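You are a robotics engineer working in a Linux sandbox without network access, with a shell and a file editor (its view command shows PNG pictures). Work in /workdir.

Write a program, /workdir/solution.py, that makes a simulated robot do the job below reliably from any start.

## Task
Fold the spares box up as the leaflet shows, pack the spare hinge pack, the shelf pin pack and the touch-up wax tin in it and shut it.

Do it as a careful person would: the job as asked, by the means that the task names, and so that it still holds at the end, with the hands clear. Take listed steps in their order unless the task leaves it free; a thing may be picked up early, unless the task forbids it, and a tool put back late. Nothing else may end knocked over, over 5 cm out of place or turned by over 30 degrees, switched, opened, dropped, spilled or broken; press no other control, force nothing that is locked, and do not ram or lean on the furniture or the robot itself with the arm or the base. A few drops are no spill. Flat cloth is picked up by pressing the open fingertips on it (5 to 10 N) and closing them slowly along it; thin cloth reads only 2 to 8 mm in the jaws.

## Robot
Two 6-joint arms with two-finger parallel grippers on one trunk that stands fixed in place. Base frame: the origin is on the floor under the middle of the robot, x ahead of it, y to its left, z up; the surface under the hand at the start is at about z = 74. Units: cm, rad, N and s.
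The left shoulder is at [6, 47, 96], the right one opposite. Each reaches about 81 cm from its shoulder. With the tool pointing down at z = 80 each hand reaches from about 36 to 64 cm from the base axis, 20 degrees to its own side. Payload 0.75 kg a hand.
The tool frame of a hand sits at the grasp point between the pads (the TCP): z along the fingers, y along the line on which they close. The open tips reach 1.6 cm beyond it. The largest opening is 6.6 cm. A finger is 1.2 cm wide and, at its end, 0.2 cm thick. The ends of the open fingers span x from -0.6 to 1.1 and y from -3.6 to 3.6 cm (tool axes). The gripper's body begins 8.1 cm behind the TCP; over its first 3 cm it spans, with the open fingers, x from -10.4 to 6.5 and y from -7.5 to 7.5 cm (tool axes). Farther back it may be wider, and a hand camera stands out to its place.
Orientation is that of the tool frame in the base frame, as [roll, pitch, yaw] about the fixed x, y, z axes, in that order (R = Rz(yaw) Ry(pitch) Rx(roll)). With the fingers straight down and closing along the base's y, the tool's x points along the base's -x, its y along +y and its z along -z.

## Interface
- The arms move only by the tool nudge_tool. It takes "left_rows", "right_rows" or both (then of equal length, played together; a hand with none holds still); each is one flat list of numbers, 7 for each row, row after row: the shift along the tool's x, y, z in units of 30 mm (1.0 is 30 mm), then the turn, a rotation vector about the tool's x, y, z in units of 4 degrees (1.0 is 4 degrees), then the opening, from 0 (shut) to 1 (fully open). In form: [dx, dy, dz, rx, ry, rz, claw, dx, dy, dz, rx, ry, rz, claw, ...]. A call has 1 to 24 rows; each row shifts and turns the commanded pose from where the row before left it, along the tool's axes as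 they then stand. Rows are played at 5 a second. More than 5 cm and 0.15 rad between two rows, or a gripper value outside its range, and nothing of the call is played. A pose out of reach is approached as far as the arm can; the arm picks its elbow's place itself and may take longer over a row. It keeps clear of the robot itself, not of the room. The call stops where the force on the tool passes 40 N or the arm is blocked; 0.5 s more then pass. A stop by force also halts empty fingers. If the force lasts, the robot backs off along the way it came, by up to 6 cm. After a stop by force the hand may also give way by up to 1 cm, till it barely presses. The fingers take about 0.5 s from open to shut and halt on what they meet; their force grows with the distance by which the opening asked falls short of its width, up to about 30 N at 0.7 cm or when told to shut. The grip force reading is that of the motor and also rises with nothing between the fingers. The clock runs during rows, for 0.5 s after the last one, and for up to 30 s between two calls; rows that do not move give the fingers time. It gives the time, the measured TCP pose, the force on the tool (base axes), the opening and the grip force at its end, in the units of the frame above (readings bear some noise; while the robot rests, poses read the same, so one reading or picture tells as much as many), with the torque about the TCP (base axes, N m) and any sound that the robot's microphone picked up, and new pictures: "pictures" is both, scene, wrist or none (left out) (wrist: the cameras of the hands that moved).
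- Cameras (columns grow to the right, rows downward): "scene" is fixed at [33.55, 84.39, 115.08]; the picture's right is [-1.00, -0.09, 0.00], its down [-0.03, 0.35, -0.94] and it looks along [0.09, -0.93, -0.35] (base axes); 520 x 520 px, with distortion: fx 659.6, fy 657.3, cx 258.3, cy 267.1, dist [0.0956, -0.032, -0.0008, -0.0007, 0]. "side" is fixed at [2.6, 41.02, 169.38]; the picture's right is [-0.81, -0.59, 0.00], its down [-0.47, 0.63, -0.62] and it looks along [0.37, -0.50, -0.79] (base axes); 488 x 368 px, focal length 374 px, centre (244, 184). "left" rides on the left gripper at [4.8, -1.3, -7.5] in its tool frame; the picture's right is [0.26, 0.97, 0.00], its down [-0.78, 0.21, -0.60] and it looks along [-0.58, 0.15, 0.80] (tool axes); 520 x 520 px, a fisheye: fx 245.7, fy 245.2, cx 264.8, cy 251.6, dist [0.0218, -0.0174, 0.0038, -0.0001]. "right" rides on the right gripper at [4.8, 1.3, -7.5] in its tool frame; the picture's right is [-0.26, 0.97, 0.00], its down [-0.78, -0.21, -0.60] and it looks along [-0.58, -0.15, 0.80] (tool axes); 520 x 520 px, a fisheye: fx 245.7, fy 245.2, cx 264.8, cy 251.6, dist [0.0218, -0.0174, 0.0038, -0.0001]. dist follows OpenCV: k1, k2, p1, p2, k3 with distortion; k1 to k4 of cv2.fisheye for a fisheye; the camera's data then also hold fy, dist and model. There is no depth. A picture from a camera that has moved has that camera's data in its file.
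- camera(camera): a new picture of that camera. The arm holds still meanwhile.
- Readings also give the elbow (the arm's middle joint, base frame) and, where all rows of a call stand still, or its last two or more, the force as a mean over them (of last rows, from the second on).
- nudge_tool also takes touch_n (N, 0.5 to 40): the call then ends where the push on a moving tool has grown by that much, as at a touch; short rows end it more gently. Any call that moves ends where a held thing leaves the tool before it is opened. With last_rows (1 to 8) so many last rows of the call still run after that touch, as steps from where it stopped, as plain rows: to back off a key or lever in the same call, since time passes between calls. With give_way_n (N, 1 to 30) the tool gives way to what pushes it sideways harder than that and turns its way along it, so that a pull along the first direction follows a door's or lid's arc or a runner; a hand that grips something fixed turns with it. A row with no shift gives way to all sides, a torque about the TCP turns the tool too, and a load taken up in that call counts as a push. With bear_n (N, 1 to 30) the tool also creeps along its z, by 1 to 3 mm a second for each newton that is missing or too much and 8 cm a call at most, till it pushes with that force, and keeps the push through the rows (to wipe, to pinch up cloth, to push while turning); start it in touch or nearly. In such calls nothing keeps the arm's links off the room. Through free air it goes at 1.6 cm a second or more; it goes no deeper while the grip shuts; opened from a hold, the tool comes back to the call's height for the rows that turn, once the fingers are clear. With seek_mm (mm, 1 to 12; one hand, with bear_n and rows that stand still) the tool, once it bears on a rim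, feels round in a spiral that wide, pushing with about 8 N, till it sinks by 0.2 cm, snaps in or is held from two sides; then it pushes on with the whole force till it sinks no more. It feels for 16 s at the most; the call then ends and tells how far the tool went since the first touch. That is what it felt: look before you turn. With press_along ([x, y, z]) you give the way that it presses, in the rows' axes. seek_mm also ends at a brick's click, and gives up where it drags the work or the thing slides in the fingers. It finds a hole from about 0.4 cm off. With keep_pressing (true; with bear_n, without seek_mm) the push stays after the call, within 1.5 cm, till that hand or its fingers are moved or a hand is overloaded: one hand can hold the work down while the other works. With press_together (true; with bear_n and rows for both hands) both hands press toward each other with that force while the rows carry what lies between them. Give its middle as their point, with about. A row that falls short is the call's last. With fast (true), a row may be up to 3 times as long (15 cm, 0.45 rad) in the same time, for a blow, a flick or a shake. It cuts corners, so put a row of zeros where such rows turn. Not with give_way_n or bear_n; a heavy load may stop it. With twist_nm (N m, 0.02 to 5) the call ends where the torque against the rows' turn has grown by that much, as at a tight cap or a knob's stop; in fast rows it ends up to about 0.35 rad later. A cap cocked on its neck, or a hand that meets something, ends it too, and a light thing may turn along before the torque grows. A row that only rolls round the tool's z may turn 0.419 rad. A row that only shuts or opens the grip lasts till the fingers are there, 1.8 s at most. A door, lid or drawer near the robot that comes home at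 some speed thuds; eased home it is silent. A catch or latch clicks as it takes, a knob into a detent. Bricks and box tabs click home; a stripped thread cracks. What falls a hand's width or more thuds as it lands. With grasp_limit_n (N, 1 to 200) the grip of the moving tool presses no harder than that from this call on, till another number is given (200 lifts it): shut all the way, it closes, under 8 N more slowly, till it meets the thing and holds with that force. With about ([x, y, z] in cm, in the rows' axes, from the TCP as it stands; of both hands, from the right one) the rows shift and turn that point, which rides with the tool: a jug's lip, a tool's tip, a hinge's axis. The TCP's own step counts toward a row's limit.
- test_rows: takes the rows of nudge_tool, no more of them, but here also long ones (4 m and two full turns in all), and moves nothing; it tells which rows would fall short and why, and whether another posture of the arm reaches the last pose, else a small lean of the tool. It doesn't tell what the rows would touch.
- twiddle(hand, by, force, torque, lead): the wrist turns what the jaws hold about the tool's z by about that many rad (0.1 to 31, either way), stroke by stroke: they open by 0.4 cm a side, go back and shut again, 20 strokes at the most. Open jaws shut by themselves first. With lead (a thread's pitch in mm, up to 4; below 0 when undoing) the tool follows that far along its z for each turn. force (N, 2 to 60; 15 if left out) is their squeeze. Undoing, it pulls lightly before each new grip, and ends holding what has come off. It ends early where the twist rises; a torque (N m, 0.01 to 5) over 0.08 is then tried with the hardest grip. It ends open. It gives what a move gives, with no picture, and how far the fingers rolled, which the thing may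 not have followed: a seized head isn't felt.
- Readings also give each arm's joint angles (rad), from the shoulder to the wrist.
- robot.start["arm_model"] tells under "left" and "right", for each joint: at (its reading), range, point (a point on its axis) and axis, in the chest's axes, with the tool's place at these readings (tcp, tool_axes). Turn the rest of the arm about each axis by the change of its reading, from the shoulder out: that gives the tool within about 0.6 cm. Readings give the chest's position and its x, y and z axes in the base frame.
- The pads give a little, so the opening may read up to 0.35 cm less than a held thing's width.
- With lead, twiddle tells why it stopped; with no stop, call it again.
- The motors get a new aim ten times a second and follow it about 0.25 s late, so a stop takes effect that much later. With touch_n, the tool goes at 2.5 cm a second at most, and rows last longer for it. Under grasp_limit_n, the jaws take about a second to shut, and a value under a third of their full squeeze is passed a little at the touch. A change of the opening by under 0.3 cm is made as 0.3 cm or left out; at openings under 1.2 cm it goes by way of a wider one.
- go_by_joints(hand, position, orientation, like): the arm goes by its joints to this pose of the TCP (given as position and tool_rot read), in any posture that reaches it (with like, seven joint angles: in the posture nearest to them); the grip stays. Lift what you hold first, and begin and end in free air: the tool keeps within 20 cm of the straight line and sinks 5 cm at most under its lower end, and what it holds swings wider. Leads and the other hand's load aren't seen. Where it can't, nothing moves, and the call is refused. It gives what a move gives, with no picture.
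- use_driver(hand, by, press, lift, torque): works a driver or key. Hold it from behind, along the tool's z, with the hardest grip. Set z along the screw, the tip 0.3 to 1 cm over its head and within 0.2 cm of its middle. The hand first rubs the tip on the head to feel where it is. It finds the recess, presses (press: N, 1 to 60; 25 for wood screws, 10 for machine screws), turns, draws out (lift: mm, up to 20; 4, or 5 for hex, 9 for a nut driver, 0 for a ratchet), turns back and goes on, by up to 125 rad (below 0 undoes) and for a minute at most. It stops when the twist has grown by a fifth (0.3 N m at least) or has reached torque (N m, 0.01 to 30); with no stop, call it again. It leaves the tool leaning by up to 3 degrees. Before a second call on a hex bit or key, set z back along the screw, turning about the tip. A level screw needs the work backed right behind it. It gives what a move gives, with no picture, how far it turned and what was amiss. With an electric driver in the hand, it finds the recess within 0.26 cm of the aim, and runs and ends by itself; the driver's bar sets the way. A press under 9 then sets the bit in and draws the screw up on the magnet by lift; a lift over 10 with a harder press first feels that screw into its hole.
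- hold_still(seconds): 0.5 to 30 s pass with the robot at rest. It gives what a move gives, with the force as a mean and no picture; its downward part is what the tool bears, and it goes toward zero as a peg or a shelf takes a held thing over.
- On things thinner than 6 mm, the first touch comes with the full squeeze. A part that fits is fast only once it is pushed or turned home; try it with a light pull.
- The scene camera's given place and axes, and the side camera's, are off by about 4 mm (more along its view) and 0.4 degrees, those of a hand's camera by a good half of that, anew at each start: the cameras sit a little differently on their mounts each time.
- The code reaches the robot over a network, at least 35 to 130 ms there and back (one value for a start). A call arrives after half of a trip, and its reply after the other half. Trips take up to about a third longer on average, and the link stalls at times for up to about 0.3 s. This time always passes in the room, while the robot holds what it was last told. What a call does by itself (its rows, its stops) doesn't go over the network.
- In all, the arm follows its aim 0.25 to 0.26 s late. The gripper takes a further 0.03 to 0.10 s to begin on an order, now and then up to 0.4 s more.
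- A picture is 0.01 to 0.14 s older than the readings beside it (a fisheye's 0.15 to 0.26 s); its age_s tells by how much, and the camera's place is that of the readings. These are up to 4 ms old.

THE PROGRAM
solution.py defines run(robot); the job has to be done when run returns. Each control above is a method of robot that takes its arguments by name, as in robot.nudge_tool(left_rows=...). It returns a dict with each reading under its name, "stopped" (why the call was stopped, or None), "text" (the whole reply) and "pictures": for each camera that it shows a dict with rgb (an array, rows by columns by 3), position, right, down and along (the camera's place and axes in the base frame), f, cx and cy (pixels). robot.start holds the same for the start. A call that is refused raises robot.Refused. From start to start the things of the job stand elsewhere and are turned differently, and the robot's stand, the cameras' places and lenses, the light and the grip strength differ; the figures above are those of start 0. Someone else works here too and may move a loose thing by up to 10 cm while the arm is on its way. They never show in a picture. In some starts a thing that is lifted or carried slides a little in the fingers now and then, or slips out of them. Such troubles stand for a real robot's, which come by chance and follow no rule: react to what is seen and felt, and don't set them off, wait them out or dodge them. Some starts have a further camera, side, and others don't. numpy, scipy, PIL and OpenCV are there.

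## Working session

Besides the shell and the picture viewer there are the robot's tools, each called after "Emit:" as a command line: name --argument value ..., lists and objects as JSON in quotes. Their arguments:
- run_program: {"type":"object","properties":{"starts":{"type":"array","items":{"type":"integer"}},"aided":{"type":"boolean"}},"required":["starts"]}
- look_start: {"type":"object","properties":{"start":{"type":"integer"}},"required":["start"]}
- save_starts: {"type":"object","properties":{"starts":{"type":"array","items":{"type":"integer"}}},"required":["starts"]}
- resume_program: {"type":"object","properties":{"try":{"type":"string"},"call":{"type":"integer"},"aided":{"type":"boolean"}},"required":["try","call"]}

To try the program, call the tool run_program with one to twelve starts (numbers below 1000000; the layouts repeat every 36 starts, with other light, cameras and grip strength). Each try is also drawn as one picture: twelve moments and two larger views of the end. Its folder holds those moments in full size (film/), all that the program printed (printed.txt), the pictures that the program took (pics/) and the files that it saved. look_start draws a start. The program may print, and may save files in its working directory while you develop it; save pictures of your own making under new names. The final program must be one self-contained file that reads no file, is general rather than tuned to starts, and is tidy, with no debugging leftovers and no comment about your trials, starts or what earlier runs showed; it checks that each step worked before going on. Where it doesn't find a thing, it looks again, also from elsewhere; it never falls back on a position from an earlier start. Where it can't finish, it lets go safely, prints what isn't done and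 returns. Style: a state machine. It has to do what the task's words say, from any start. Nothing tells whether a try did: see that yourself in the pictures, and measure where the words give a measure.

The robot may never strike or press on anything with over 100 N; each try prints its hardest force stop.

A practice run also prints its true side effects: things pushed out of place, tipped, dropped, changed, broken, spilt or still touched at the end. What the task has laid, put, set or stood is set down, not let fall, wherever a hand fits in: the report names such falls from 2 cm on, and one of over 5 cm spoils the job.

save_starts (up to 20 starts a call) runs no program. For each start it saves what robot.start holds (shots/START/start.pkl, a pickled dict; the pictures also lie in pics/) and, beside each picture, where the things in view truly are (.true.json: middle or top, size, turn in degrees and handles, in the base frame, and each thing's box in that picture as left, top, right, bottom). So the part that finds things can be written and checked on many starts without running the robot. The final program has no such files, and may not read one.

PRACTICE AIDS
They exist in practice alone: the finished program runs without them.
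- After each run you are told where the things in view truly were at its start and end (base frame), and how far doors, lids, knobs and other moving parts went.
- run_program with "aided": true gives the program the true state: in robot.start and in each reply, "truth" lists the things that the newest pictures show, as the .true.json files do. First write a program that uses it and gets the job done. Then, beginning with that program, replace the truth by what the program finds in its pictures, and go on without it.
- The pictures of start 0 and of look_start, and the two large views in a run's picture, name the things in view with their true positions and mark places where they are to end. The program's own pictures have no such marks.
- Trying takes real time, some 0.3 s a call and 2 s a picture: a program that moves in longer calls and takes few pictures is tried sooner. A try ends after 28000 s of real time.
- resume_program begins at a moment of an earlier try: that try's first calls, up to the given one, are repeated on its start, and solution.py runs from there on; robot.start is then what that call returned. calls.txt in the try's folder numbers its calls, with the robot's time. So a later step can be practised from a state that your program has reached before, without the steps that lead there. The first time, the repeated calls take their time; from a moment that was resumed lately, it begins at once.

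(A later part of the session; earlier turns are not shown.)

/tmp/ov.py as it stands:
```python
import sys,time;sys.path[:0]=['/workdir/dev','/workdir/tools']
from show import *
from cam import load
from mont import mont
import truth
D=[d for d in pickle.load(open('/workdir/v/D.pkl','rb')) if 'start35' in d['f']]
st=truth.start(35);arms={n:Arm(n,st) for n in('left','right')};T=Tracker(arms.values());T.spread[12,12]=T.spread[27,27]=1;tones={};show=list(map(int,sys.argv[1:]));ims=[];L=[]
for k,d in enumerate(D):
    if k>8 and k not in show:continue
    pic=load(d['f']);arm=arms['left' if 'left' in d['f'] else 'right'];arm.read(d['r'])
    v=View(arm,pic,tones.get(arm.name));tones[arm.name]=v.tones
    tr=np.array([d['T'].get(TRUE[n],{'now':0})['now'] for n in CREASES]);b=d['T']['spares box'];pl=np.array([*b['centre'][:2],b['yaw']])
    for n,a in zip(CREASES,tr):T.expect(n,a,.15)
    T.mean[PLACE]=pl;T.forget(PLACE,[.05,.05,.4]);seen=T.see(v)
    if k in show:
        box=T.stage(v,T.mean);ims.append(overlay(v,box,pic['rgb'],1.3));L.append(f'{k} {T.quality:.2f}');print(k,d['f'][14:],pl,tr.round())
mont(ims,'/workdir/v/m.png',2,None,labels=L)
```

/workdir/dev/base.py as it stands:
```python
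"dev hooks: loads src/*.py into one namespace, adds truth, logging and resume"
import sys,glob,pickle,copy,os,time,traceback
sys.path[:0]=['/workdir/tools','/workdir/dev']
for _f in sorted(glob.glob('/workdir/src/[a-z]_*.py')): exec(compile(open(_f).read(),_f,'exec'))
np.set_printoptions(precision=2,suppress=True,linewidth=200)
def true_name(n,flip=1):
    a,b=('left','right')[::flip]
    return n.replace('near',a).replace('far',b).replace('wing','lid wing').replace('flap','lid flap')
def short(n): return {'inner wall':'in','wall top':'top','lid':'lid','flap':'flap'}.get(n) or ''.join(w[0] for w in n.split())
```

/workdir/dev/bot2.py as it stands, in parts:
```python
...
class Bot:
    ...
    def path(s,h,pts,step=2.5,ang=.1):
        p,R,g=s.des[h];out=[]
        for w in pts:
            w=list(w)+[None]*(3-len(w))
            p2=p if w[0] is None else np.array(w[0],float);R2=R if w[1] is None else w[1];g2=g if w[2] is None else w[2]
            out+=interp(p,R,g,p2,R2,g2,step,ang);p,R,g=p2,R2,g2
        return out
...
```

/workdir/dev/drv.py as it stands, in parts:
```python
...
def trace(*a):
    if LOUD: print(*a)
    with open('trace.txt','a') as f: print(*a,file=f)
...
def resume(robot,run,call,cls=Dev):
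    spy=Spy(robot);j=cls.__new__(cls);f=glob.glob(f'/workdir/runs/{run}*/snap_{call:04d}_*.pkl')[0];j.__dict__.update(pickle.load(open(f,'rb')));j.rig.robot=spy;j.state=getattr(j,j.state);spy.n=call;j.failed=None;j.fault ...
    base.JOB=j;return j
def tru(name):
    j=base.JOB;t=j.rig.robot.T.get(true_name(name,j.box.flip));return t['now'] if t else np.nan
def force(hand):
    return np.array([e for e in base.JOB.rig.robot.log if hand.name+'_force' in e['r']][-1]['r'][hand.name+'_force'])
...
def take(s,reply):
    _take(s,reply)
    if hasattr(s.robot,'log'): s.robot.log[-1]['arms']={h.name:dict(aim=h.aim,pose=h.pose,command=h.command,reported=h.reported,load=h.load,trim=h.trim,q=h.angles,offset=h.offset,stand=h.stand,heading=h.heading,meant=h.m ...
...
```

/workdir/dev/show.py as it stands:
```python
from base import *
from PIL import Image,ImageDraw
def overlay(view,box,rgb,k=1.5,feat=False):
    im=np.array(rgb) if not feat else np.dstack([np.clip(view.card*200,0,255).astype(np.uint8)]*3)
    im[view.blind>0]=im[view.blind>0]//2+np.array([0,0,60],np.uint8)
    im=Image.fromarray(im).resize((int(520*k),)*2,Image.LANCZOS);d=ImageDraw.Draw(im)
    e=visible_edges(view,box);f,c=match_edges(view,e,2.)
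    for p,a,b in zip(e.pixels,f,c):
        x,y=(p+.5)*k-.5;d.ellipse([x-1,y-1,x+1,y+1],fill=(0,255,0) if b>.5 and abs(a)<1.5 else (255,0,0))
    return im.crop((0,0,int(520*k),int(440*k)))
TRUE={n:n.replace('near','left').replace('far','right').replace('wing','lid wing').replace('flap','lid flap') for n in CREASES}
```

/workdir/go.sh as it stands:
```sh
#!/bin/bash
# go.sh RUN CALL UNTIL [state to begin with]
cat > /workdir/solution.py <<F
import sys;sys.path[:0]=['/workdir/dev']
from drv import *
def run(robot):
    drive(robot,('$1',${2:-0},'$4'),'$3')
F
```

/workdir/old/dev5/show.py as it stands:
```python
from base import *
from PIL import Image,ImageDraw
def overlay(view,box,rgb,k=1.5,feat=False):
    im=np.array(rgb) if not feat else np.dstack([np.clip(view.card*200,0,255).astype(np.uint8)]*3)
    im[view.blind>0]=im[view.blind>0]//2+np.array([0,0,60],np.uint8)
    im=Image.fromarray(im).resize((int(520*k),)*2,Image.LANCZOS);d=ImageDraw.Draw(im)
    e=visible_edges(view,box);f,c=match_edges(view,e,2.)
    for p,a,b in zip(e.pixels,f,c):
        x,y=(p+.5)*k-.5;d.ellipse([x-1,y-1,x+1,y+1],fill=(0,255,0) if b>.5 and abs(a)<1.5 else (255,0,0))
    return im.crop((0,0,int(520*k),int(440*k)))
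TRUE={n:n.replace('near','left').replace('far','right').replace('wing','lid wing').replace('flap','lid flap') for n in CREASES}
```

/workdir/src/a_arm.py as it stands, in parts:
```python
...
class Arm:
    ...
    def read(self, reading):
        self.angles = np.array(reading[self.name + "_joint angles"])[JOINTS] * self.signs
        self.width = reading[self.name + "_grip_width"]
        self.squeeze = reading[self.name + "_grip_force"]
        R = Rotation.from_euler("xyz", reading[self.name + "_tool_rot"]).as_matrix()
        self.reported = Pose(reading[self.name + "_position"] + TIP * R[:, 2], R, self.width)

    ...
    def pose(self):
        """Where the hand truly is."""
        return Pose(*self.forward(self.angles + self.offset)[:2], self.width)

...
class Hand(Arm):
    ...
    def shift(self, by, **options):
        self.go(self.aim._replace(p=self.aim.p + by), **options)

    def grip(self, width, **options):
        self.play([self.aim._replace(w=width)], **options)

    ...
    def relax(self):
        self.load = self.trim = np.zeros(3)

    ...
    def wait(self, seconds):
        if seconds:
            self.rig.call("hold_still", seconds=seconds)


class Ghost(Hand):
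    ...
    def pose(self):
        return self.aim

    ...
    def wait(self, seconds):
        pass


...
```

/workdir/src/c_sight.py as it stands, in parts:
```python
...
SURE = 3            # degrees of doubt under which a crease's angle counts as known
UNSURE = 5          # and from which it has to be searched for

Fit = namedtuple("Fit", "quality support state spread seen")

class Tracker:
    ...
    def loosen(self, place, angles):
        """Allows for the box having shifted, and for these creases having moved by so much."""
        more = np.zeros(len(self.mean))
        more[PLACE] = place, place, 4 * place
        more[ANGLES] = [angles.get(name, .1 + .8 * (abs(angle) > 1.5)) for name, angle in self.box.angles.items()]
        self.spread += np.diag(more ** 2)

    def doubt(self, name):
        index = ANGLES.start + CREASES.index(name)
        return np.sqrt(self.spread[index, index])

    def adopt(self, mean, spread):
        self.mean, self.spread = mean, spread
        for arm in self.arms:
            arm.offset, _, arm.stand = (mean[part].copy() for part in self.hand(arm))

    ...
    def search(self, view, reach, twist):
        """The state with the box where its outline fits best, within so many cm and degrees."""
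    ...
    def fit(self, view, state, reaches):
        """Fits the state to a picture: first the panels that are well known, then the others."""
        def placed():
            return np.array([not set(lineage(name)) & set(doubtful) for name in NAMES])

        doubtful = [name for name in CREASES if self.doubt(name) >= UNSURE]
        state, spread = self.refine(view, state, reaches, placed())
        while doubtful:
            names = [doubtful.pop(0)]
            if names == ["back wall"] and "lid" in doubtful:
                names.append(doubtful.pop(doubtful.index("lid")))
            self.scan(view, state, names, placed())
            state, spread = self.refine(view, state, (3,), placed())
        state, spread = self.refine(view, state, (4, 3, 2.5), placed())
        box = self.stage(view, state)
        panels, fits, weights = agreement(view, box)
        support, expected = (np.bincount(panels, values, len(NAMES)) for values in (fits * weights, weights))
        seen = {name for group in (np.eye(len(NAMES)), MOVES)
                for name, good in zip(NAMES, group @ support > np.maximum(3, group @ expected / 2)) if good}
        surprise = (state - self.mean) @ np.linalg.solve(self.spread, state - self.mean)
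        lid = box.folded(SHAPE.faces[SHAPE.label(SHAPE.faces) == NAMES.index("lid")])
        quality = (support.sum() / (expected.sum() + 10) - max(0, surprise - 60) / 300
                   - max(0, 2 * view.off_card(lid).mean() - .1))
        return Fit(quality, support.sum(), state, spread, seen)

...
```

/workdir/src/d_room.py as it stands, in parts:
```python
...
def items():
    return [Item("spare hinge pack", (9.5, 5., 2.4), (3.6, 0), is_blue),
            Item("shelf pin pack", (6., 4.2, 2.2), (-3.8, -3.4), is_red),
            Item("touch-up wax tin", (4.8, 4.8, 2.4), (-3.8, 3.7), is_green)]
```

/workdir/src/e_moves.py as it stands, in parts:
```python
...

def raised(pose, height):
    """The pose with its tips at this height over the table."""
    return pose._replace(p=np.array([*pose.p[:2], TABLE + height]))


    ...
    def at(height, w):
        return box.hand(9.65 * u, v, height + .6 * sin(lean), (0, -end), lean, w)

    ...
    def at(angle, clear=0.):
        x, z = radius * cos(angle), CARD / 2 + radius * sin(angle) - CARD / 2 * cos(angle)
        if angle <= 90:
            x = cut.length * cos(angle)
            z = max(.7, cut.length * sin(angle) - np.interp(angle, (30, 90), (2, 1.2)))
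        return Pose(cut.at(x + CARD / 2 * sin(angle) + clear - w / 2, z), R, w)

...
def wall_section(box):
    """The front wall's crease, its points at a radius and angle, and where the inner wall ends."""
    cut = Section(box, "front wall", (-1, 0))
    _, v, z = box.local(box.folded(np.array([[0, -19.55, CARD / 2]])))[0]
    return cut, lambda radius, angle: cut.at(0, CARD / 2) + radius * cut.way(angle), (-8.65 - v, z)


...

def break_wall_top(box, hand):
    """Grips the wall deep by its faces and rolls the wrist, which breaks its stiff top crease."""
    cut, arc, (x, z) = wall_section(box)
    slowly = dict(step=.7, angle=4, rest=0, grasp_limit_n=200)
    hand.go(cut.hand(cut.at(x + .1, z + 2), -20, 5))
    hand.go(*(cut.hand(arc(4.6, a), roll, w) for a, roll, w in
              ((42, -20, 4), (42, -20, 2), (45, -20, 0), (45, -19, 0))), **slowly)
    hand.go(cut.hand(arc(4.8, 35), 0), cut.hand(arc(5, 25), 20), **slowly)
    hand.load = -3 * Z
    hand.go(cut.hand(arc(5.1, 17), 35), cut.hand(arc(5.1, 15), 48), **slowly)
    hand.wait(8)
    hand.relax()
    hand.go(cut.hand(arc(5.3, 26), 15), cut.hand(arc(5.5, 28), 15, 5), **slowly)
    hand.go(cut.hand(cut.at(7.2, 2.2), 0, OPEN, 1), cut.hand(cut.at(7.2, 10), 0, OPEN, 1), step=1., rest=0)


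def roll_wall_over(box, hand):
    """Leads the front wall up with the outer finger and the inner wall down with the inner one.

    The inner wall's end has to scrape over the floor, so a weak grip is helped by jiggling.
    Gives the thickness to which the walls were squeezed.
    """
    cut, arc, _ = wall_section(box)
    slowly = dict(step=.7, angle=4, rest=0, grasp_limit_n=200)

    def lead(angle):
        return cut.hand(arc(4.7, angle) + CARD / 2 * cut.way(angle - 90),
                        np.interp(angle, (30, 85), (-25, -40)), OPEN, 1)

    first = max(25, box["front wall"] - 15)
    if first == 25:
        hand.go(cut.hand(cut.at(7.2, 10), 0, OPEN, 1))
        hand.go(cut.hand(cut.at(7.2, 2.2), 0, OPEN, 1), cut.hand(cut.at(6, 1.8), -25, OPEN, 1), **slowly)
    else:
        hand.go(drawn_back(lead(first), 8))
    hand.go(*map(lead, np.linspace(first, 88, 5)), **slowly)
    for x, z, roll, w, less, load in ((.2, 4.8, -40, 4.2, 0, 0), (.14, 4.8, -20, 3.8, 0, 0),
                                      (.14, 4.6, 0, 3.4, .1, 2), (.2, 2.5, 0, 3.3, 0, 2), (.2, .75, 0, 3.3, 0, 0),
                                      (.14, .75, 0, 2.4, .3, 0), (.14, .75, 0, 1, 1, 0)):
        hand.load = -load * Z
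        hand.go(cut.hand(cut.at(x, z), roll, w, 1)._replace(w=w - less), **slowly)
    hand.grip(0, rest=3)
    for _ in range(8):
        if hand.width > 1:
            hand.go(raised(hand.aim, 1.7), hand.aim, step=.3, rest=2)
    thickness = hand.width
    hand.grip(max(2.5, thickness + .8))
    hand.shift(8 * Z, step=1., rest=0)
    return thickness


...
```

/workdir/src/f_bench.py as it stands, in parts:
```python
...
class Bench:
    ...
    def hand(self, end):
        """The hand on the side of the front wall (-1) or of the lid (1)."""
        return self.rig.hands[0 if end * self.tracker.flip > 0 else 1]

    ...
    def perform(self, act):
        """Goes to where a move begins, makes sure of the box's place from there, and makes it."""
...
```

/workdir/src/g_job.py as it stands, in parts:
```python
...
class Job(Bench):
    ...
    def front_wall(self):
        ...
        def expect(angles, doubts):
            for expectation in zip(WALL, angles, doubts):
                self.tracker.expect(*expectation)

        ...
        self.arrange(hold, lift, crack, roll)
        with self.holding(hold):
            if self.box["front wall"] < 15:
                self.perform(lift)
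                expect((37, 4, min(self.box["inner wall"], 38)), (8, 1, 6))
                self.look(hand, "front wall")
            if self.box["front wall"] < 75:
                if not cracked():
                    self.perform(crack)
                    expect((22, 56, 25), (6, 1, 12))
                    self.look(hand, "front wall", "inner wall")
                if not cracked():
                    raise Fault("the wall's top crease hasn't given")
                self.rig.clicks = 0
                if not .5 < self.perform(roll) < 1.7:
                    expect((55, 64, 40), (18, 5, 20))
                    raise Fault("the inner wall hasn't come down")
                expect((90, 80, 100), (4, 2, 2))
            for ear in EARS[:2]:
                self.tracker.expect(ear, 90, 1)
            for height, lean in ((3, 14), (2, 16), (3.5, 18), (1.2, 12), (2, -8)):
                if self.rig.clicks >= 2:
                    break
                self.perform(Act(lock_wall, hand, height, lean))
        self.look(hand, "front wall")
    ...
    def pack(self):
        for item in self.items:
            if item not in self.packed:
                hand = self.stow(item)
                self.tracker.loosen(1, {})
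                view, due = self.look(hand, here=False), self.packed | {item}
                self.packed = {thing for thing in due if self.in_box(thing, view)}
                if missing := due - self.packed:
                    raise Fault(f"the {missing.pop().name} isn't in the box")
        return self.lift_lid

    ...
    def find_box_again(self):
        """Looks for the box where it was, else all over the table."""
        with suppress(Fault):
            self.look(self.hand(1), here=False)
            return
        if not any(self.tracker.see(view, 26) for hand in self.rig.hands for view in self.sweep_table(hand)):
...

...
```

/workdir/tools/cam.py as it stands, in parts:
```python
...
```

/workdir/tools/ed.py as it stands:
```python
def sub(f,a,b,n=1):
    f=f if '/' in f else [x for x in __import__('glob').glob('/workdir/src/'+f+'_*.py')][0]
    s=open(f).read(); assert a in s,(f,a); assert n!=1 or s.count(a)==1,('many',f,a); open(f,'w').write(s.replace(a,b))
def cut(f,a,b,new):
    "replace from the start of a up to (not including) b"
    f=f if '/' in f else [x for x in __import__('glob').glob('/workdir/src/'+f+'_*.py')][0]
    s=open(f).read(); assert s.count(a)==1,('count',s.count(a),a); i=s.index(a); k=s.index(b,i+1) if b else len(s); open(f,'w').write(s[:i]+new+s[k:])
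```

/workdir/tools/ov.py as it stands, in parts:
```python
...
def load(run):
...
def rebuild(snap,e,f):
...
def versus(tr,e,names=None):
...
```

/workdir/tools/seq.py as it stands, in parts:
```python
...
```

```bash
cd /workdir; cat >> dev/drv.py <<'EOF'
def resume_any(robot,run,call):
    "from any logged call: the last snapshot, with the arms and the tracker from the log"
    d=glob.glob(f'/workdir/runs/{run}*')[0];snap=max(int(os.path.basename(f).split('_')[1]) for f in glob.glob(d+'/snap_*.pkl') if int(os.path.basename(f).split('_')[1])<=call)
    j=resume(robot,run,snap);j.rig.robot.n=call;L=pickle.load(open(d+'/log.pkl','rb'));n0=int(re.search(r'#(\d+)',open(d+'/trace.txt').read())[1]);L=L[:call-n0]
    p=[e for e in L if 'pic' in e][-1]['pic'];j.tracker.adopt(p['mean'].copy(),p['spread'].copy())
    e=[e for e in L if 'arms' in e][-1]
    for h in j.rig.hands:
        for k,v in e['arms'][h.name].items():
            if k not in('q','pose'): setattr(h,k,v)
        h.borne=h.load
    j.rig.take(robot.start);return j
def st(tag,hand,*names): print(tag,'/'.join('%.0f'%tru(n) for n in names),'z%.1f w%.1f %.0fN'%(hand.pose.p[2]-TABLE,hand.width,hand.squeeze),force(hand).round())
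EOF
cat > solution.py <<'EOF'
import sys;sys.path[:0]=['/workdir/dev']
from drv import *
def run(robot):
    j=resume_any(robot,'098_start106',590);hand=j.hand(-1);box=j.box
    cut, arc, _ = wall_section(box)
    slowly = dict(step=.7, angle=4, rest=1, grasp_limit_n=200)
    for x,z,w,less in ((.3,.75,4.8,0),(.3,3,4.8,0),(.2,3,2.8,0),(.2,1.8,2.8,0),(.14,1.8,2,.3),(.14,1.8,1,1)):
        hand.go(cut.hand(cut.at(x, z), 0, w, 1)._replace(w=w - less), **slowly);st('again',hand,*WALL,'back wall')
    hand.grip(2.5);hand.shift(8*Z,step=1.);st('out',hand,*WALL)
EOF
sed -n 230,240p src/e_moves.py; python3 tools/seq.py 099_start106 r 597 604 "front wall" "wall top" "inner wall" | cut -c1-140
```

```text
def lock_wall(box, hand, height, roll):
    """Squeezes the doubled wall and rocks it, so that its tabs click into their slots."""
    cut = Section(box, "front wall", (-1, 0))
    hand.go(cut.hand(cut.at(-.35, 9), 0, 5))
    hand.go(cut.hand(cut.at(-.35, height), 0, 5), step=1., rest=0)
    hand.play([hand.aim._replace(w=w) for w in (3, 2, 1.3, .7, 0)], rest=3, grasp_limit_n=200)
    hand.go(cut.hand(hand.aim.p, roll), angle=2, rest=2)
    hand.go(cut.hand(hand.aim.p, 0), angle=2)
    hand.grip(3)
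    hand.shift(7 * Z, step=1.2, rest=0)
597 F [ 0  0 -7] p [ 40.3 -12.8   9.4] aim-p [-0.   0.1  0.4] load [0. 0. 0.] w2.5 0N d48 90 70 109 
598 F [0 1 4] p [ 40.4 -12.8   8.7] aim-p [-0.   0.   0.3] load [0. 0. 0.] w5.0 0N d48 90 70 109 
599 F [-1  1  4] p [ 40.3 -12.8   8.7] aim-p [-0.   0.1  0.3] load [0. 0. 0.] w5.0 0N d48 90 70 109 
601 F [-10  -8   0] p [ 40.5 -12.8   8.8] aim-p [-0.1  0.   0.2] load [0. 0. 0.] w5.0 0N d49 90 70 109 
602 F [3 2 4] p [ 40.5 -12.9   2.7] aim-p [-0.   0.1  0.3] load [0. 0. 0.] w5.0 0N d48 90 70 109 
603 F [-3 -3  0] p [ 40.3 -13.    2.4] aim-p [0. 0. 0.] load [0. 0. 0.] w0.8 29N d48 90 70 110 stopped in row 5 (
604 F [3 3 0] p [ 40.3 -12.9   2.4] aim-p [-0.  -0.1  0. ] load [0. 0. 0.] w2.8 0N d48 90 70 109 
```

Emit:
resume_program --try "098_start106" --call 590 --aided true

```text
start 106: the program crashed; ended at 1219 s after 0 calls; force stops 0; side effects: spares box is still touched; spares box front is still touched; spares box inner is still touched; picture: runs/100_start106/film.png
truly, at the start (base frame, cm): spares box middle [39.0, 7.9, 74.1], turned 25.0 degrees; spare hinge pack middle [36.0, -34.0, 75.2], turned 92.0 degrees; spares box inside top [38.9, 8.0, 74.3], turned 25.0 degrees; shelf pin pack middle [45.8, -21.3, 75.1], turned -100.0 degrees; touch-up wax tin middle [48.8, 35.1, 75.2], turned -59.0 degrees; spares box back wall middle [34.2, 18.1, 74.1], turned to -0.0 degrees (shut 90.0, open 0.0); spares box right back ear middle [45.4, 23.2, 74.1], turned to 0.0 degrees (shut 90.0, open 0.0); spares box lid middle [29.7, 27.9, 74.1], turned to 0.0 degrees (shut 90.0, open 0.0); spares box right side middle [50.1, 13.0, 74.1], turned to 0.0 degrees (shut 90.0, open 0.0); spares box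 right lid wing middle [39.7, 33.0, 74.1], turned to 0.0 degrees (shut 90.0, open 0.0); spares box left back ear middle [23.1, 12.9, 74.1], turned to 0.0 degrees (shut 90.0, open 0.0); spares box left front ear middle [32.5, -7.5, 74.1], turned to -0.0 degrees (shut 90.0, open 0.0); spares box left side middle [27.8, 2.7, 74.1], turned to 0.0 degrees (shut 90.0, open 0.0); spares box left lid wing middle [19.3, 23.5, 74.1], turned to 0.0 degrees (shut 90.0, open 0.0); spares box front wall middle [43.7, -2.4, 74.1], turned to -0.0 degrees (shut 90.0, open 0.0); spares box wall top middle [45.0, -5.1, 74.1], turned to -0.0 degrees (shut 90.0, open 0.0)
truly, at the end (base frame, cm): spares box middle [39.1, -4.9, 74.2], turned 3.0 degrees; spare hinge pack middle [29.5, -47.9, 75.2], turned 95.0 degrees; spares box inside top [39.1, -4.7, 74.3], turned 3.0 degrees; shelf pin pack middle [44.3, -48.1, 75.1], turned -100.0 degrees; touch-up wax tin middle [48.8, 35.1, 75.2], turned -59.0 degrees; spares box front wall middle [39.6, -13.5, 76.9], turned to 89.6 degrees (shut 90.0, open 0.0); spares box inner wall middle [39.5, -12.2, 77.6], turned to 122.5 degrees (shut 90.0, open 0.0); spares box wall top middle [39.6, -13.3, 79.8], turned to 38.0 degrees (shut 90.0, open 0.0); spares box right front ear middle [46.3, -12.8, 76.9], turned to 89.6 degrees (shut 90.0, open 0.0); spares box left front ear middle [32.8, -13.5, 76.9], turned to 89.6 degrees (shut 90.0, open 0.0); spares box back wall middle [38.5, 6.5, 74.1], turned to 0.3 degrees (shut 90.0, open 0.0); spares box left back ear middle [31.9, 3.3, 76.8], turned to 85.3 degrees (shut 90.0, open 0.0); spares box right back ear middle [45.4, 4.0, 76.8], turned to 85.9 degrees (shut 90.0, open 0.0); spares box left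 side middle [29.5, -5.4, 76.8], turned to 90.0 degrees (shut 90.0, open 0.0); spares box right side middle [48.7, -4.3, 76.8], turned to 90.0 degrees (shut 90.0, open 0.0); spares box lid middle [37.9, 17.2, 74.2], turned to -0.0 degrees (shut 90.0, open 0.0)
truly, parts that move: spares box back wall turns from 90 (shut) to 0 (open) degrees: -0 at the start, -0 to 0.3 on the way, 0.3 at the end; spares box right back ear turns from 90 (shut) to 0 (open) degrees: 0 at the start, 0 to 86.2 on the way, 85.9 at the end; spares box lid turns from 90 (shut) to 0 (open) degrees: 0 at the start, -0.1 to 0 on the way, -0 at the end; spares box right side turns from 90 (shut) to 0 (open) degrees: 0 at the start, 0 to 90 on the way, 90 at the end; spares box right lid wing turns from 90 (shut) to 0 (open) degrees: 0 at the start, 0 to 0 on the way, 0 at the end; spares box left back ear turns from 90 (shut) to 0 (open) degrees: 0 at the start, 0 to 85.5 on the way, 85.3 at the end; spares box left front ear turns from 90 (shut) to 0 (open) degrees: -0 at the start, -0 to 89.6 on the way, 89.6 at the end; spares box left side turns from 90 (shut) to 0 (open) degrees: 0 at the start, 0 to 90 on the way, 90 at the end
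Traceback (most recent call last):
  File "solution.py", line 4, in run
    j=resume_any(robot,'098_start106',590);hand=j.hand(-1);box=j.box
  File "/workdir/dev/drv.py", line 111, in resume_any
    j.rig.take(robot.start);return j
    ~~~~~~~~~~^^^^^^^^^^^^^
  File "/workdir/dev/drv.py", line 91, in take
    if hasattr(s.robot,'log'): s.robot.log[-1]['arms']={h.name:dict(aim=h.aim,pose=h.pose,command=h.command,reported=h.reported,load=h.load,trim=h.trim,q=h.angles,offset=h.offset,stand=h.stand,heading=h.heading,meant=h.meant) for h in s.hands}
                               ~~~~~~~~~~~^^^^
IndexError: list index out of range
```

```bash
cd /workdir; sed -i 's/    j.rig.take(robot.start);return j/    _take(j.rig,robot.start);return j/' dev/drv.py
```

```text
(no output)
```

Emit:
resume_program --try "098_start106" --call 590 --aided true

```text
start 106: the program ran to its end; ended at 1231 s after 8 calls; force stops 0; side effects: spares box is still touched; spares box front is still touched; spares box roll is still touched; spares box inner is still touched; picture: runs/101_start106/film.png
truly, at the start (base frame, cm): spares box middle [39.0, 7.9, 74.1], turned 25.0 degrees; spare hinge pack middle [36.0, -34.0, 75.2], turned 92.0 degrees; spares box inside top [38.9, 8.0, 74.3], turned 25.0 degrees; shelf pin pack middle [45.8, -21.3, 75.1], turned -100.0 degrees; touch-up wax tin middle [48.8, 35.1, 75.2], turned -59.0 degrees; spares box back wall middle [34.2, 18.1, 74.1], turned to -0.0 degrees (shut 90.0, open 0.0); spares box right back ear middle [45.4, 23.2, 74.1], turned to 0.0 degrees (shut 90.0, open 0.0); spares box lid middle [29.7, 27.9, 74.1], turned to 0.0 degrees (shut 90.0, open 0.0); spares box right side middle [50.1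, 13.0, 74.1], turned to 0.0 degrees (shut 90.0, open 0.0); spares box right lid wing middle [39.7, 33.0, 74.1], turned to 0.0 degrees (shut 90.0, open 0.0); spares box left back ear middle [23.1, 12.9, 74.1], turned to 0.0 degrees (shut 90.0, open 0.0); spares box left front ear middle [32.5, -7.5, 74.1], turned to -0.0 degrees (shut 90.0, open 0.0); spares box left side middle [27.8, 2.7, 74.1], turned to 0.0 degrees (shut 90.0, open 0.0); spares box left lid wing middle [19.3, 23.5, 74.1], turned to 0.0 degrees (shut 90.0, open 0.0); spares box front wall middle [43.7, -2.4, 74.1], turned to -0.0 degrees (shut 90.0, open 0.0); spares box wall top middle [45.0, -5.1, 74.1], turned to -0.0 degrees (shut 90.0, open 0.0)
truly, at the end (base frame, cm): spares box middle [38.9, -5.7, 77.2], turned 2.0 degrees; spare hinge pack middle [29.5, -47.9, 75.2], turned 95.0 degrees; spares box inside top [38.9, -5.5, 77.3], turned 2.0 degrees; shelf pin pack middle [44.3, -48.1, 75.1], turned -100.0 degrees; touch-up wax tin middle [48.8, 35.1, 75.2], turned -59.0 degrees; spares box inner wall middle [39.2, -12.4, 85.3], turned to 111.8 degrees (shut 90.0, open 0.0); spares box front wall middle [39.3, -14.3, 82.9], turned to 57.9 degrees (shut 90.0, open 0.0); spares box wall top middle [39.3, -14.8, 85.8], turned to 7.3 degrees (shut 90.0, open 0.0); spares box right front ear middle [46.0, -12.3, 82.7], turned to 87.5 degrees (shut 90.0, open 0.0); spares box left front ear middle [32.5, -12.9, 82.6], turned to 88.0 degrees (shut 90.0, open 0.0); spares box back wall middle [38.5, 5.1, 74.1], turned to 20.8 degrees (shut 90.0, open 0.0); spares box left back ear middle [31.8, 3.0, 76.7], turned to 85.2 degrees (shut 90.0, open 0.0); spares box right back ear middle [45.3,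 3.5, 76.7], turned to 85.9 degrees (shut 90.0, open 0.0); spares box left side middle [29.3, -5.1, 79.7], turned to 89.9 degrees (shut 90.0, open 0.0); spares box right side middle [48.6, -4.3, 79.7], turned to 89.7 degrees (shut 90.0, open 0.0); spares box lid middle [38.0, 15.9, 74.1], turned to -0.1 degrees (shut 90.0, open 0.0)
truly, parts that move: spares box back wall turns from 90 (shut) to 0 (open) degrees: -0 at the start, -0 to 20.8 on the way, 20.8 at the end; spares box right back ear turns from 90 (shut) to 0 (open) degrees: 0 at the start, 0 to 85.9 on the way, 85.9 at the end; spares box lid turns from 90 (shut) to 0 (open) degrees: 0 at the start, -0.1 to 0 on the way, -0.1 at the end; spares box right side turns from 90 (shut) to 0 (open) degrees: 0 at the start, 0 to 90 on the way, 89.7 at the end; spares box right lid wing turns from 90 (shut) to 0 (open) degrees: 0 at the start, 0 to 0.1 on the way, 0.1 at the end; spares box left back ear turns from 90 (shut) to 0 (open) degrees: 0 at the start, 0 to 85.3 on the way, 85.2 at the end; spares box left front ear turns from 90 (shut) to 0 (open) degrees: -0 at the start, -0 to 88 on the way, 88 at the end; spares box left side turns from 90 (shut) to 0 (open) degrees: 0 at the start, 0 to 90 on the way, 89.9 at the end
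again 80/50/69/0 z0.5 w4.9 1N [ -9. -10.   3.]
again 82/35/77/0 z2.3 w4.9 4N [  9.   7. -10.]
again 76/11/108/0 z2.2 w4.5 32N [ 15.  14. -10.]
again 76/9/111/0 z2.1 w4.4 30N [-1. -2. 13.]
again 76/9/111/0 z2.1 w4.4 30N [10. 10.  1.]
again 76/9/111/0 z2.0 w4.4 30N [14. 15. -3.]
out 58/7/112 z8.2 w4.4 30N [  7.   9. -22.]
```

```bash
cd /workdir; cat tools/reg.py; nproc; (time python3 tools/reg.py 098_start10 > v/reg_before.txt 2>&1) 2>&1 | grep real; tail -30 v/reg_before.txt | cut -c1-200
```

```text
"python3 tools/reg.py RUN... : refit all logged pictures from their logged priors"
import sys;sys.path[:0]=['/workdir/tools']
from ov import *
for run in sys.argv[1:]:
    snap,P=load(run);Q=[];E=[];A=[];bad=[]
    for c,(e,f) in P.items():
        tr,v,rgb=rebuild(snap,e,f)
        if tr.spread[30,30]>50 or 'spares box' not in e['T']: continue
        ok=tr.see(v);Q.append(tr.quality);b=tr.box;t=e['T']['spares box']
        if ok:
            E.append([b.place[0]-t['centre'][0],b.place[1]-t['centre'][1],(b.place[2]-t['yaw']+90)%180-90])
            errs=[b[n]-e['T'][true_name(n,b.flip)]['now'] for n in CREASES if true_name(n,b.flip) in e['T'] and tr.doubt(n)<2 and n not in('wall top','inner wall')];A+=errs
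        else: bad.append(f'{c}:{tr.quality:.2f}')
    print(run,len(Q),'q %.2f'%np.mean(Q),'sd',np.std(E,0),'angles rms %.1f'%np.sqrt(np.mean(np.square(A))),'bad',*bad)
2
real	0m43.835s
098_start10 138 q 0.78 sd [0.17 0.13 0.3 ] angles rms 1.0 bad 501:0.49 507:0.47 784:0.00 791:0.00 794:0.00 809:0.47 818:0.48 832:0.00 844:0.00
```

```bash
cd /workdir; cat > tools/regwall.py <<'EOF'
"python3 tools/regwall.py RUN... : refit the logged pictures in which both walls are doubtful"
import sys;sys.path[:0]=['/workdir/tools']
from ov import *
for run in sys.argv[1:]:
    snap,P=load(run);out=[]
    for c,(e,f) in P.items():
        sp=np.sqrt(np.diag(e['pic']['spread'])[ANGLES])
        if min(sp[0],sp[2])<5 or len(out)>(3 if '106' not in run else 19): continue
        tr,v,rgb=rebuild(snap,e,f);t=time.time();ok=tr.see(v,13);b=tr.box;T=[e['T'][n]['now'] for n in WALL]
        out.append(f"{c}:{'' if ok else 'NO '}q{tr.quality:.2f} {b['front wall']-T[0]:.0f}({tr.doubt('front wall'):.0f}),{b['wall top']+b['inner wall']-T[1]-T[2]:.0f}({tr.doubt('inner wall'):.0f}) {time.time()-t:.0f}s")
    print(run[9:],' | '.join(out))
EOF
R=$(ls runs | grep '^098'); python3 tools/regwall.py $R > v/w_before.txt 2>&1
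PYTHONPATH=tools python3 - <<'EOF'
from ed import *
sub('c','''            if names == ["back wall"] and "lid" in doubtful:
                names.append(doubtful.pop(doubtful.index("lid")))
''','''            if PARTNERS.get(names[0]) in doubtful:
                names.append(doubtful.pop(doubtful.index(PARTNERS[names[0]])))
''')
sub('c','''UNSURE = 5          # and from which it has to be searched for
''','''UNSURE = 5          # and from which it has to be searched for
PARTNERS = {"front wall": "inner wall", "back wall": "lid"}     # walls that are best told by what they carry
''')
EOF
python3 tools/regwall.py $R > v/w_after.txt 2>&1; cat v/w_before.txt; echo; cat v/w_after.txt
```

```text
100 489:q0.77 0(1),-1(2) 0s | 501:NO q0.49 -2(6),6(12) 2s | 504:q0.85 -0(2),1(3) 0s
101 450:q0.75 1(1),-1(2) 0s | 462:q0.64 -1(3),3(12) 2s
102 473:q0.78 1(1),-1(2) 0s | 485:q0.63 -0(3),-2(12) 2s
103 403:q0.79 0(1),-0(2) 0s | 415:NO q0.46 2(6),0(12) 2s | 420:q0.89 2(2),-1(2) 0s
104 445:q0.74 0(1),-1(2) 0s | 457:q0.67 -2(3),6(12) 2s
105 434:q0.82 -0(1),-0(2) 0s | 446:q0.74 -3(3),5(5) 0s
106 486:q0.80 -0(1),-0(2) 0s | 498:NO q0.26 -21(6),43(12) 2s | 501:q0.75 -21(6),43(12) 0s | 504:q0.58 -21(6),43(12) 2s | 507:q0.74 -21(6),43(12) 1s | 510:q0.76 -21(6),43(12) 1s | 518:q0.82 -21(6),43(12) 1s | 522:q0.62 -21(6),43(12) 2s | 526:q0.74 -21(6),43(12) 1s | 529:q0.78 -21(6),42(12) 1s | 532:q0.76 -21(6),42(12) 1s | 539:q0.78 -21(6),42(12) 1s | 543:NO q0.53 -21(6),42(12) 2s | 546:q0.77 -21(6),42(12) 1s | 549:q0.80 -24(6),20(5) 1s | 552:q0.68 -24(6),20(5) 2s | 559:NO q0.48 -24(6),20(5) 2s | 562:q0.68 -24(6),20(5) 2s | 572:NO q0.45 -3(6),2(12) 2s | 575:q0.88 -1(2),2(3) 1s
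107 430:q0.76 0(1),-1(2) 1s | 442:NO q0.52 1(6),1(12) 2s | 445:q0.85 2(3),-2(3) 1s
96 523:q0.62 1(1),-3(2) 2s | 535:q0.60 2(2),-2(2) 2s
97 395:q0.75 -0(1),-1(2) 1s | 407:NO q0.40 2(6),-0(12) 2s | 411:q0.86 3(2),-2(2) 1s
98 422:q0.76 1(1),-1(2) 1s | 434:NO q0.54 -3(6),4(12) 2s | 438:q0.85 -0(2),1(3) 1s
99 448:q0.74 0(1),-1(2) 1s | 460:q0.69 -2(2),2(12) 2s

100 489:q0.76 0(1),-1(2) 3s | 501:q0.62 -2(3),6(12) 8s | 504:q0.85 -0(2),1(3) 3s
101 450:q0.75 1(1),-1(2) 3s | 462:q0.64 -1(3),3(12) 8s
102 473:q0.78 1(1),-1(2) 2s | 485:q0.64 -0(3),-2(12) 5s
103 403:q0.79 0(1),-0(2) 2s | 415:NO q0.48 2(6),0(12) 5s | 420:q0.89 2(2),-1(2) 2s
104 445:q0.74 0(1),-1(2) 2s | 457:NO q0.44 -2(6),6(12) 5s
105 434:q0.82 -0(1),-0(2) 2s | 446:q0.74 -2(2),4(5) 2s
106 486:q0.80 -0(1),-0(2) 2s | 498:NO q0.26 -21(6),43(12) 4s | 501:q0.75 -21(6),43(12) 2s | 504:q0.58 -21(6),43(12) 5s | 507:q0.74 -21(6),43(12) 2s | 510:q0.73 -21(6),43(12) 2s | 518:q0.82 -21(6),43(12) 2s | 522:q0.69 -4(1),43(12) 6s | 526:q0.74 -21(6),43(12) 2s | 529:q0.73 -21(6),43(12) 3s | 532:q0.71 -21(6),42(12) 2s | 539:q0.78 -21(6),42(12) 2s | 543:NO q0.53 -21(6),42(12) 6s | 546:q0.77 -21(6),42(12) 2s | 549:q0.80 -24(6),20(5) 2s | 552:q0.68 -24(6),20(5) 3s | 559:NO q0.48 -24(6),20(5) 3s | 562:q0.68 -24(6),20(5) 3s | 572:q0.62 3(2),-2(2) 5s | 575:q0.88 -1(2),2(3) 1s
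107 430:q0.76 0(1),-1(2) 2s | 442:NO q0.53 1(6),1(12) 4s | 445:q0.85 2(2),-2(3) 2s
96 523:q0.65 0(1),-1(2) 5s | 535:NO q0.52 -2(6),2(12) 5s
97 395:q0.75 -0(1),-1(2) 2s | 407:q0.60 -0(3),-0(12) 7s | 411:q0.86 3(2),-2(2) 2s
98 422:q0.76 1(1),-1(2) 2s | 434:NO q0.54 -3(6),4(12) 7s | 438:q0.85 -0(2),1(3) 2s
99 448:q0.74 0(1),-1(2) 3s | 460:q0.69 -3(2),2(12) 7s
```

```bash
cd /workdir; cat > /tmp/t.py <<'EOF'
import sys;sys.path[:0]=['/workdir/tools']
from ov import *
snap,P=load('098_start106')
for c in (612,615,618,621,624,642,645,648,651,654,662,665,668):
    e,f=P[c];tr,v,rgb=rebuild(snap,e,f)
    if len(sys.argv)>1: tr.loosen(1,{'front wall':20,'inner wall':20,'back wall':4,'lid':2})
    ok=tr.see(v,13);print(c,ok,'q%.2f'%tr.quality,versus(tr,e))
EOF
python3 /tmp/t.py; python3 /tmp/t.py 1
```

```text
612 False q0.44 fw=26(20)/52 top=56(2)/44 in=23(20)/76 bw=0(0)/6 e0.5,2.4,3
615 False q0.42 fw=26(20)/52 top=56(2)/44 in=23(20)/76 bw=0(0)/6 e0.5,2.4,3
618 False q0.47 fw=26(20)/52 top=56(2)/44 in=23(20)/76 bw=0(0)/6 e0.5,2.4,3
621 True q0.62 fw=34(6)/52 top=56(2)/44 in=26(6)/76 bw=0(0)/6 e0.3,1.5,0
624 False q0.54 fw=34(6)/52 top=56(2)/44 in=26(6)/76 bw=0(0)/6 e0.3,1.5,0
642 False q0.36 fw=34(5)/52 top=56(2)/44 in=25(5)/76 bw=0(0)/6 e0.3,1.5,0
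645 False q0.29 fw=34(5)/52 top=56(2)/44 in=25(5)/76 bw=0(0)/6 e0.3,1.5,-1
648 False q0.31 fw=34(5)/52 top=56(2)/44 in=25(5)/76 bw=0(0)/6 e0.3,1.5,-1
651 False q0.39 fw=34(5)/52 top=56(2)/44 in=25(5)/76 bw=0(0)/6 e0.3,1.5,-1
654 False q0.40 fw=34(5)/52 top=56(2)/44 in=25(5)/76 bw=0(0)/6 e0.3,1.5,-1
662 False q0.39 fw=34(5)/52 top=56(2)/44 in=25(5)/76 bw=0(0)/6 e0.3,1.5,-1
665 False q0.46 fw=34(5)/52 top=56(2)/44 in=25(5)/76 bw=0(0)/6 e0.3,1.5,-1
668 True q0.80 fw=59(5)/52 top=61(2)/44 in=50(5)/76 bw=1(0)/6 ffe=90(2)/87 e0.3,-0.0,-0
612 True q0.89 top=56(2)/44 in=66(5)/76 e0.3,-0.1,1
615 False q0.48 fw=26(28)/52 top=56(2)/44 in=23(28)/76 bw=0(4)/6 e0.5,2.4,3
618 True q0.86 top=56(2)/44 in=66(5)/76 e0.2,-0.0,1
621 True q0.89 fw=49(2)/52 top=56(2)/44 in=69(5)/76 e0.2,-0.0,1
624 False q0.48 fw=34(21)/52 top=56(2)/44 in=26(21)/76 bw=0(4)/6 e0.3,1.5,0
642 False q0.43 fw=34(21)/52 top=56(2)/44 in=25(21)/76 bw=0(4)/6 e0.3,1.5,0
645 True q0.60 fw=34(21)/52 top=56(2)/44 in=25(21)/76 e0.3,0.1,-0
648 False q0.48 fw=34(21)/52 top=56(2)/44 in=25(21)/76 bw=0(4)/6 e0.3,1.5,-1
651 True q0.83 top=57(2)/44 in=61(5)/76 ffe=90(2)/87 e0.3,0.1,-0
654 True q0.79 fw=55(2)/52 top=56(2)/44 in=69(3)/76 ffe=90(2)/87 e0.3,0.2,-0
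662 True q0.93 top=56(2)/44 in=64(5)/76 ffe=90(2)/87 e0.2,-0.1,-0
665 True q0.94 top=56(2)/44 in=66(5)/76 bw=1(4)/6 ffe=90(2)/87 e0.2,-0.0,-0
668 True q0.94 fw=50(5)/52 top=56(2)/44 in=67(5)/76 ffe=90(2)/87 e0.3,-0.0,-0
```

```bash
cd /workdir; PYTHONPATH=tools python3 - <<'EOF'
from ed import *
cut('e','def break_wall_top(box, hand):','def roll_wall_over','''def break_wall_top(box, hand):
    """Grips the wall just past its stiff top crease and rolls the wrist; tells whether the crease gave.

    Too deep a grip holds the crease flat, and is felt as a pull towards the box.
    """
    cut, arc, (x, z) = wall_section(box)
    slowly = dict(step=.7, angle=4, rest=0, grasp_limit_n=200)

    def pull():
        return (hand.aim.p - hand.pose.p) @ cut.out

    hand.go(cut.hand(cut.at(x + .1, z + 2), -20, 5))
    for radius in (4.65, 4.85, 5.05):
        hand.grip(4, rest=2)
        hand.go(*(cut.hand(arc(radius, a), roll, w) for a, roll, w in
                  ((42, -20, 4), (42, -20, 2), (45, -20, 0), (45, -19, 0))), **slowly)
        if pull() < .35:
            break
    hand.go(cut.hand(arc(max(radius, 4.8), 35), 0), cut.hand(arc(5, 25), 20), **slowly)
    hand.load = -3 * Z
    hand.go(cut.hand(arc(5.1, 17), 35), cut.hand(arc(5.1, 15), 48), **slowly)
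    hand.wait(8)
    given = pull() < 1.5
    hand.relax()
    hand.go(cut.hand(arc(5.3, 26), 15), cut.hand(arc(5.5, 28), 15, 5), **slowly)
    hand.go(cut.hand(cut.at(7.2, 2.2), 0, OPEN, 1), cut.hand(cut.at(7.2, 10), 0, OPEN, 1), step=1., rest=0)
    return given


''')
sub('e','''(.2, 2.5, 0, 3.3, 0, 2), (.2, .75, 0, 3.3, 0, 0),''','''(.2, 2.5, 0, 3, 0, 2), (.2, .75, 0, 3, 0, 0),''')
sub('e','''    hand.grip(max(2.5, thickness + .8))
''','''    hand.grip(2.5 if thickness < DOUBLED else OPEN, rest=2)
''')
sub('e','''def raised(pose, height):''','''DOUBLED = 1.7       # the front wall and the inner wall count as folded together under this thickness


def raised(pose, height):''')
sub('g','''                    self.perform(crack)
                    expect((22, 56, 25), (6, 1, 12))
''','''                    expect((22, 58, 22) if self.perform(crack) else (42, 18, 22), (6, 1, 12))
''')
sub('g','''                if not .5 < self.perform(roll) < 1.7:
                    expect((55, 64, 40), (18, 5, 20))
''','''                if not .5 < self.perform(roll) < DOUBLED:
                    expect((55, 58, 50), (18, 3, 20))
''')
sub('g','''            self.tracker.loosen(1, {})
            self.find_box_again()
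''','''            doubts = {name: 3 for name in CREASES if self.tracker.doubt(name) < SURE}
            if self.failed == self.front_wall:
                doubts.update(dict.fromkeys(WALL[::2], 15))
            self.tracker.loosen(1, doubts)
            self.find_box_again()
''')
EOF
sed -n 1,12p src/e_moves.py; ./go.sh 098_start106 464 back_wall
```

```text
# ---------------------------------------------------------------------------------- moves
# Each move takes the box as last seen and a hand, and begins and ends in free air. `end` is -1 for
# the hand that works from the front wall's end of the box and 1 for the one at the lid's end.

DOUBLED = 1.7       # the front wall and the inner wall count as folded together under this thickness


def raised(pose, height):
    """The pose with its tips at this height over the table."""
    return pose._replace(p=np.array([*pose.p[:2], TABLE + height]))
```

Emit:
resume_program --try "098_start106" --call 464 --aided true

```text
start 106: the program ran to its end; ended at 1151 s after 101 calls; force stops 1, the hardest at 40 N; side effects: none; picture: runs/102_start106/film.png
truly, at the start (base frame, cm): spares box middle [39.0, 7.9, 74.1], turned 25.0 degrees; spare hinge pack middle [36.0, -34.0, 75.2], turned 92.0 degrees; spares box inside top [38.9, 8.0, 74.3], turned 25.0 degrees; shelf pin pack middle [45.8, -21.3, 75.1], turned -100.0 degrees; touch-up wax tin middle [48.8, 35.1, 75.2], turned -59.0 degrees; spares box back wall middle [34.2, 18.1, 74.1], turned to -0.0 degrees (shut 90.0, open 0.0); spares box right back ear middle [45.4, 23.2, 74.1], turned to 0.0 degrees (shut 90.0, open 0.0); spares box lid middle [29.7, 27.9, 74.1], turned to 0.0 degrees (shut 90.0, open 0.0); spares box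 right side middle [50.1, 13.0, 74.1], turned to 0.0 degrees (shut 90.0, open 0.0); spares box right lid wing middle [39.7, 33.0, 74.1], turned to 0.0 degrees (shut 90.0, open 0.0); spares box left back ear middle [23.1, 12.9, 74.1], turned to 0.0 degrees (shut 90.0, open 0.0); spares box left front ear middle [32.5, -7.5, 74.1], turned to -0.0 degrees (shut 90.0, open 0.0); spares box left side middle [27.8, 2.7, 74.1], turned to 0.0 degrees (shut 90.0, open 0.0); spares box left lid wing middle [19.3, 23.5, 74.1], turned to 0.0 degrees (shut 90.0, open 0.0); spares box front wall middle [43.7, -2.4, 74.1], turned to -0.0 degrees (shut 90.0, open 0.0); spares box wall top middle [45.0, -5.1, 74.1], turned to -0.0 degrees (shut 90.0, open 0.0)
truly, at the end (base frame, cm): spares box middle [37.4, -3.9, 74.1], turned 0.0 degrees; spare hinge pack middle [29.5, -47.9, 75.2], turned 95.0 degrees; spares box inside top [37.4, -3.7, 74.3], turned 0.0 degrees; shelf pin pack middle [44.3, -48.1, 75.1], turned -100.0 degrees; touch-up wax tin middle [48.8, 35.1, 75.2], turned -59.0 degrees; spares box left side middle [27.7, -3.9, 76.8], turned to 89.0 degrees (shut 90.0, open 0.0); spares box left back ear middle [30.6, 4.6, 76.9], turned to 85.4 degrees (shut 90.0, open 0.0); spares box left front ear middle [30.7, -12.3, 76.9], turned to 89.6 degrees (shut 90.0, open 0.0); spares box back wall middle [37.4, 7.4, 74.1], turned to 0.0 degrees (shut 90.0, open 0.0); spares box wall top middle [37.5, -12.2, 79.5], turned to 78.2 degrees (shut 90.0, open 0.0); spares box inner wall middle [37.5, -11.9, 77.0], turned to 100.8 degrees (shut 90.0, open 0.0); spares box front wall middle [37.5, -12.6, 76.8], turned to 89.6 degrees (shut 90.0, open 0.0); spares box right back ear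 middle [44.2, 4.7, 76.9], turned to 86.1 degrees (shut 90.0, open 0.0); spares box right side middle [47.1, -3.8, 76.8], turned to 88.8 degrees (shut 90.0, open 0.0); spares box left lid wing middle [26.1, 18.5, 74.2], turned to 0.2 degrees (shut 90.0, open 0.0); spares box right front ear middle [44.2, -12.2, 76.9], turned to 89.6 degrees (shut 90.0, open 0.0)
truly, parts that move: spares box back wall turns from 90 (shut) to 0 (open) degrees: -0 at the start, -0.4 to 1.2 on the way, 0 at the end; spares box right back ear turns from 90 (shut) to 0 (open) degrees: 0 at the start, -27.9 to 144.9 on the way, 86.1 at the end; spares box lid turns from 90 (shut) to 0 (open) degrees: 0 at the start, -0.2 to 0.2 on the way, -0 at the end; spares box right side turns from 90 (shut) to 0 (open) degrees: 0 at the start, 0 to 146.8 on the way, 88.8 at the end; spares box right lid wing turns from 90 (shut) to 0 (open) degrees: 0 at the start, 0 to 0.2 on the way, 0.1 at the end; spares box left back ear turns from 90 (shut) to 0 (open) degrees: 0 at the start, -42.1 to 143.7 on the way, 85.4 at the end; spares box left front ear turns from 90 (shut) to 0 (open) degrees: -0 at the start, -42.1 to 146.7 on the way, 89.6 at the end; spares box left side turns from 90 (shut) to 0 (open) degrees: 0 at the start, 0 to 150.1 on the way, 89 at the end
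== front_wall #464 t=957 in=23/22 ns=90/90 nfe=89/88 nbe=86/86 fs=89/88 ffe=90/89 fbe=86/86 @39.4,-4.1,3 e-0.3,-0.4,-1
#464 press l
#474 lift_front_wall r
#486   look r 1p q0.82 fw=37/37 @40.0,-3.7,4 e0.3,0.1,1
#486 break_wall_top r
#497 FAULT stopped in row 10 (left hand): the force on the tool passed its limit at 40 N (the readings are from after the stop); the commanded pose is now the me ['front_wall:234', 'perform:44', 'perform:225', 'break_wall_top:201', 'go:263', 'play:260', 'play:375']
front_wall: stopped in row 10 (left hand): the force on the tool passed its limit at 40 N (the readings are from after the stop); the commanded pose is now the measured one
== recover #497 t=1020 fw=37/18 top=4/85 in=22/12 ns=90/90 nfe=88/88 nbe=86/86 fs=88/88 ffe=90/89 fbe=86/86 @40.0,-3.7,4 e0.2,-0.0,1
#507   look l 1p q0.92  @40.0,-3.9,4 e0.2,-0.2,1
== front_wall #507 t=1037 fw=30/29? top=5/43? in=56/23? ns=90/90 nfe=88/88 nbe=85/86 fs=88/88 ffe=91/89 fbe=86/86 @40.0,-3.9,4 e0.2,-0.2,1
#507 slide r [37.5 -4.   0. ]
#521   look r 1p q0.68 top=5/43 in=57/23 @37.6,-3.8,0 e0.3,0.1,0
#521 press l
#530 roll_wall_over r
#546 lock_wall r
#565   look r 2p q0.84 fw=90/90 @37.6,-3.9,0 e0.2,0.0,0
END fw=90/90 top=80/78 in=100/101 ns=90/89 nfe=90/90 nbe=86/85 fs=89/89 ffe=90/90 fbe=87/86 @37.6,-3.9,0 e0.2,0.0,0 565 91
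END 565 91 gap 180
```

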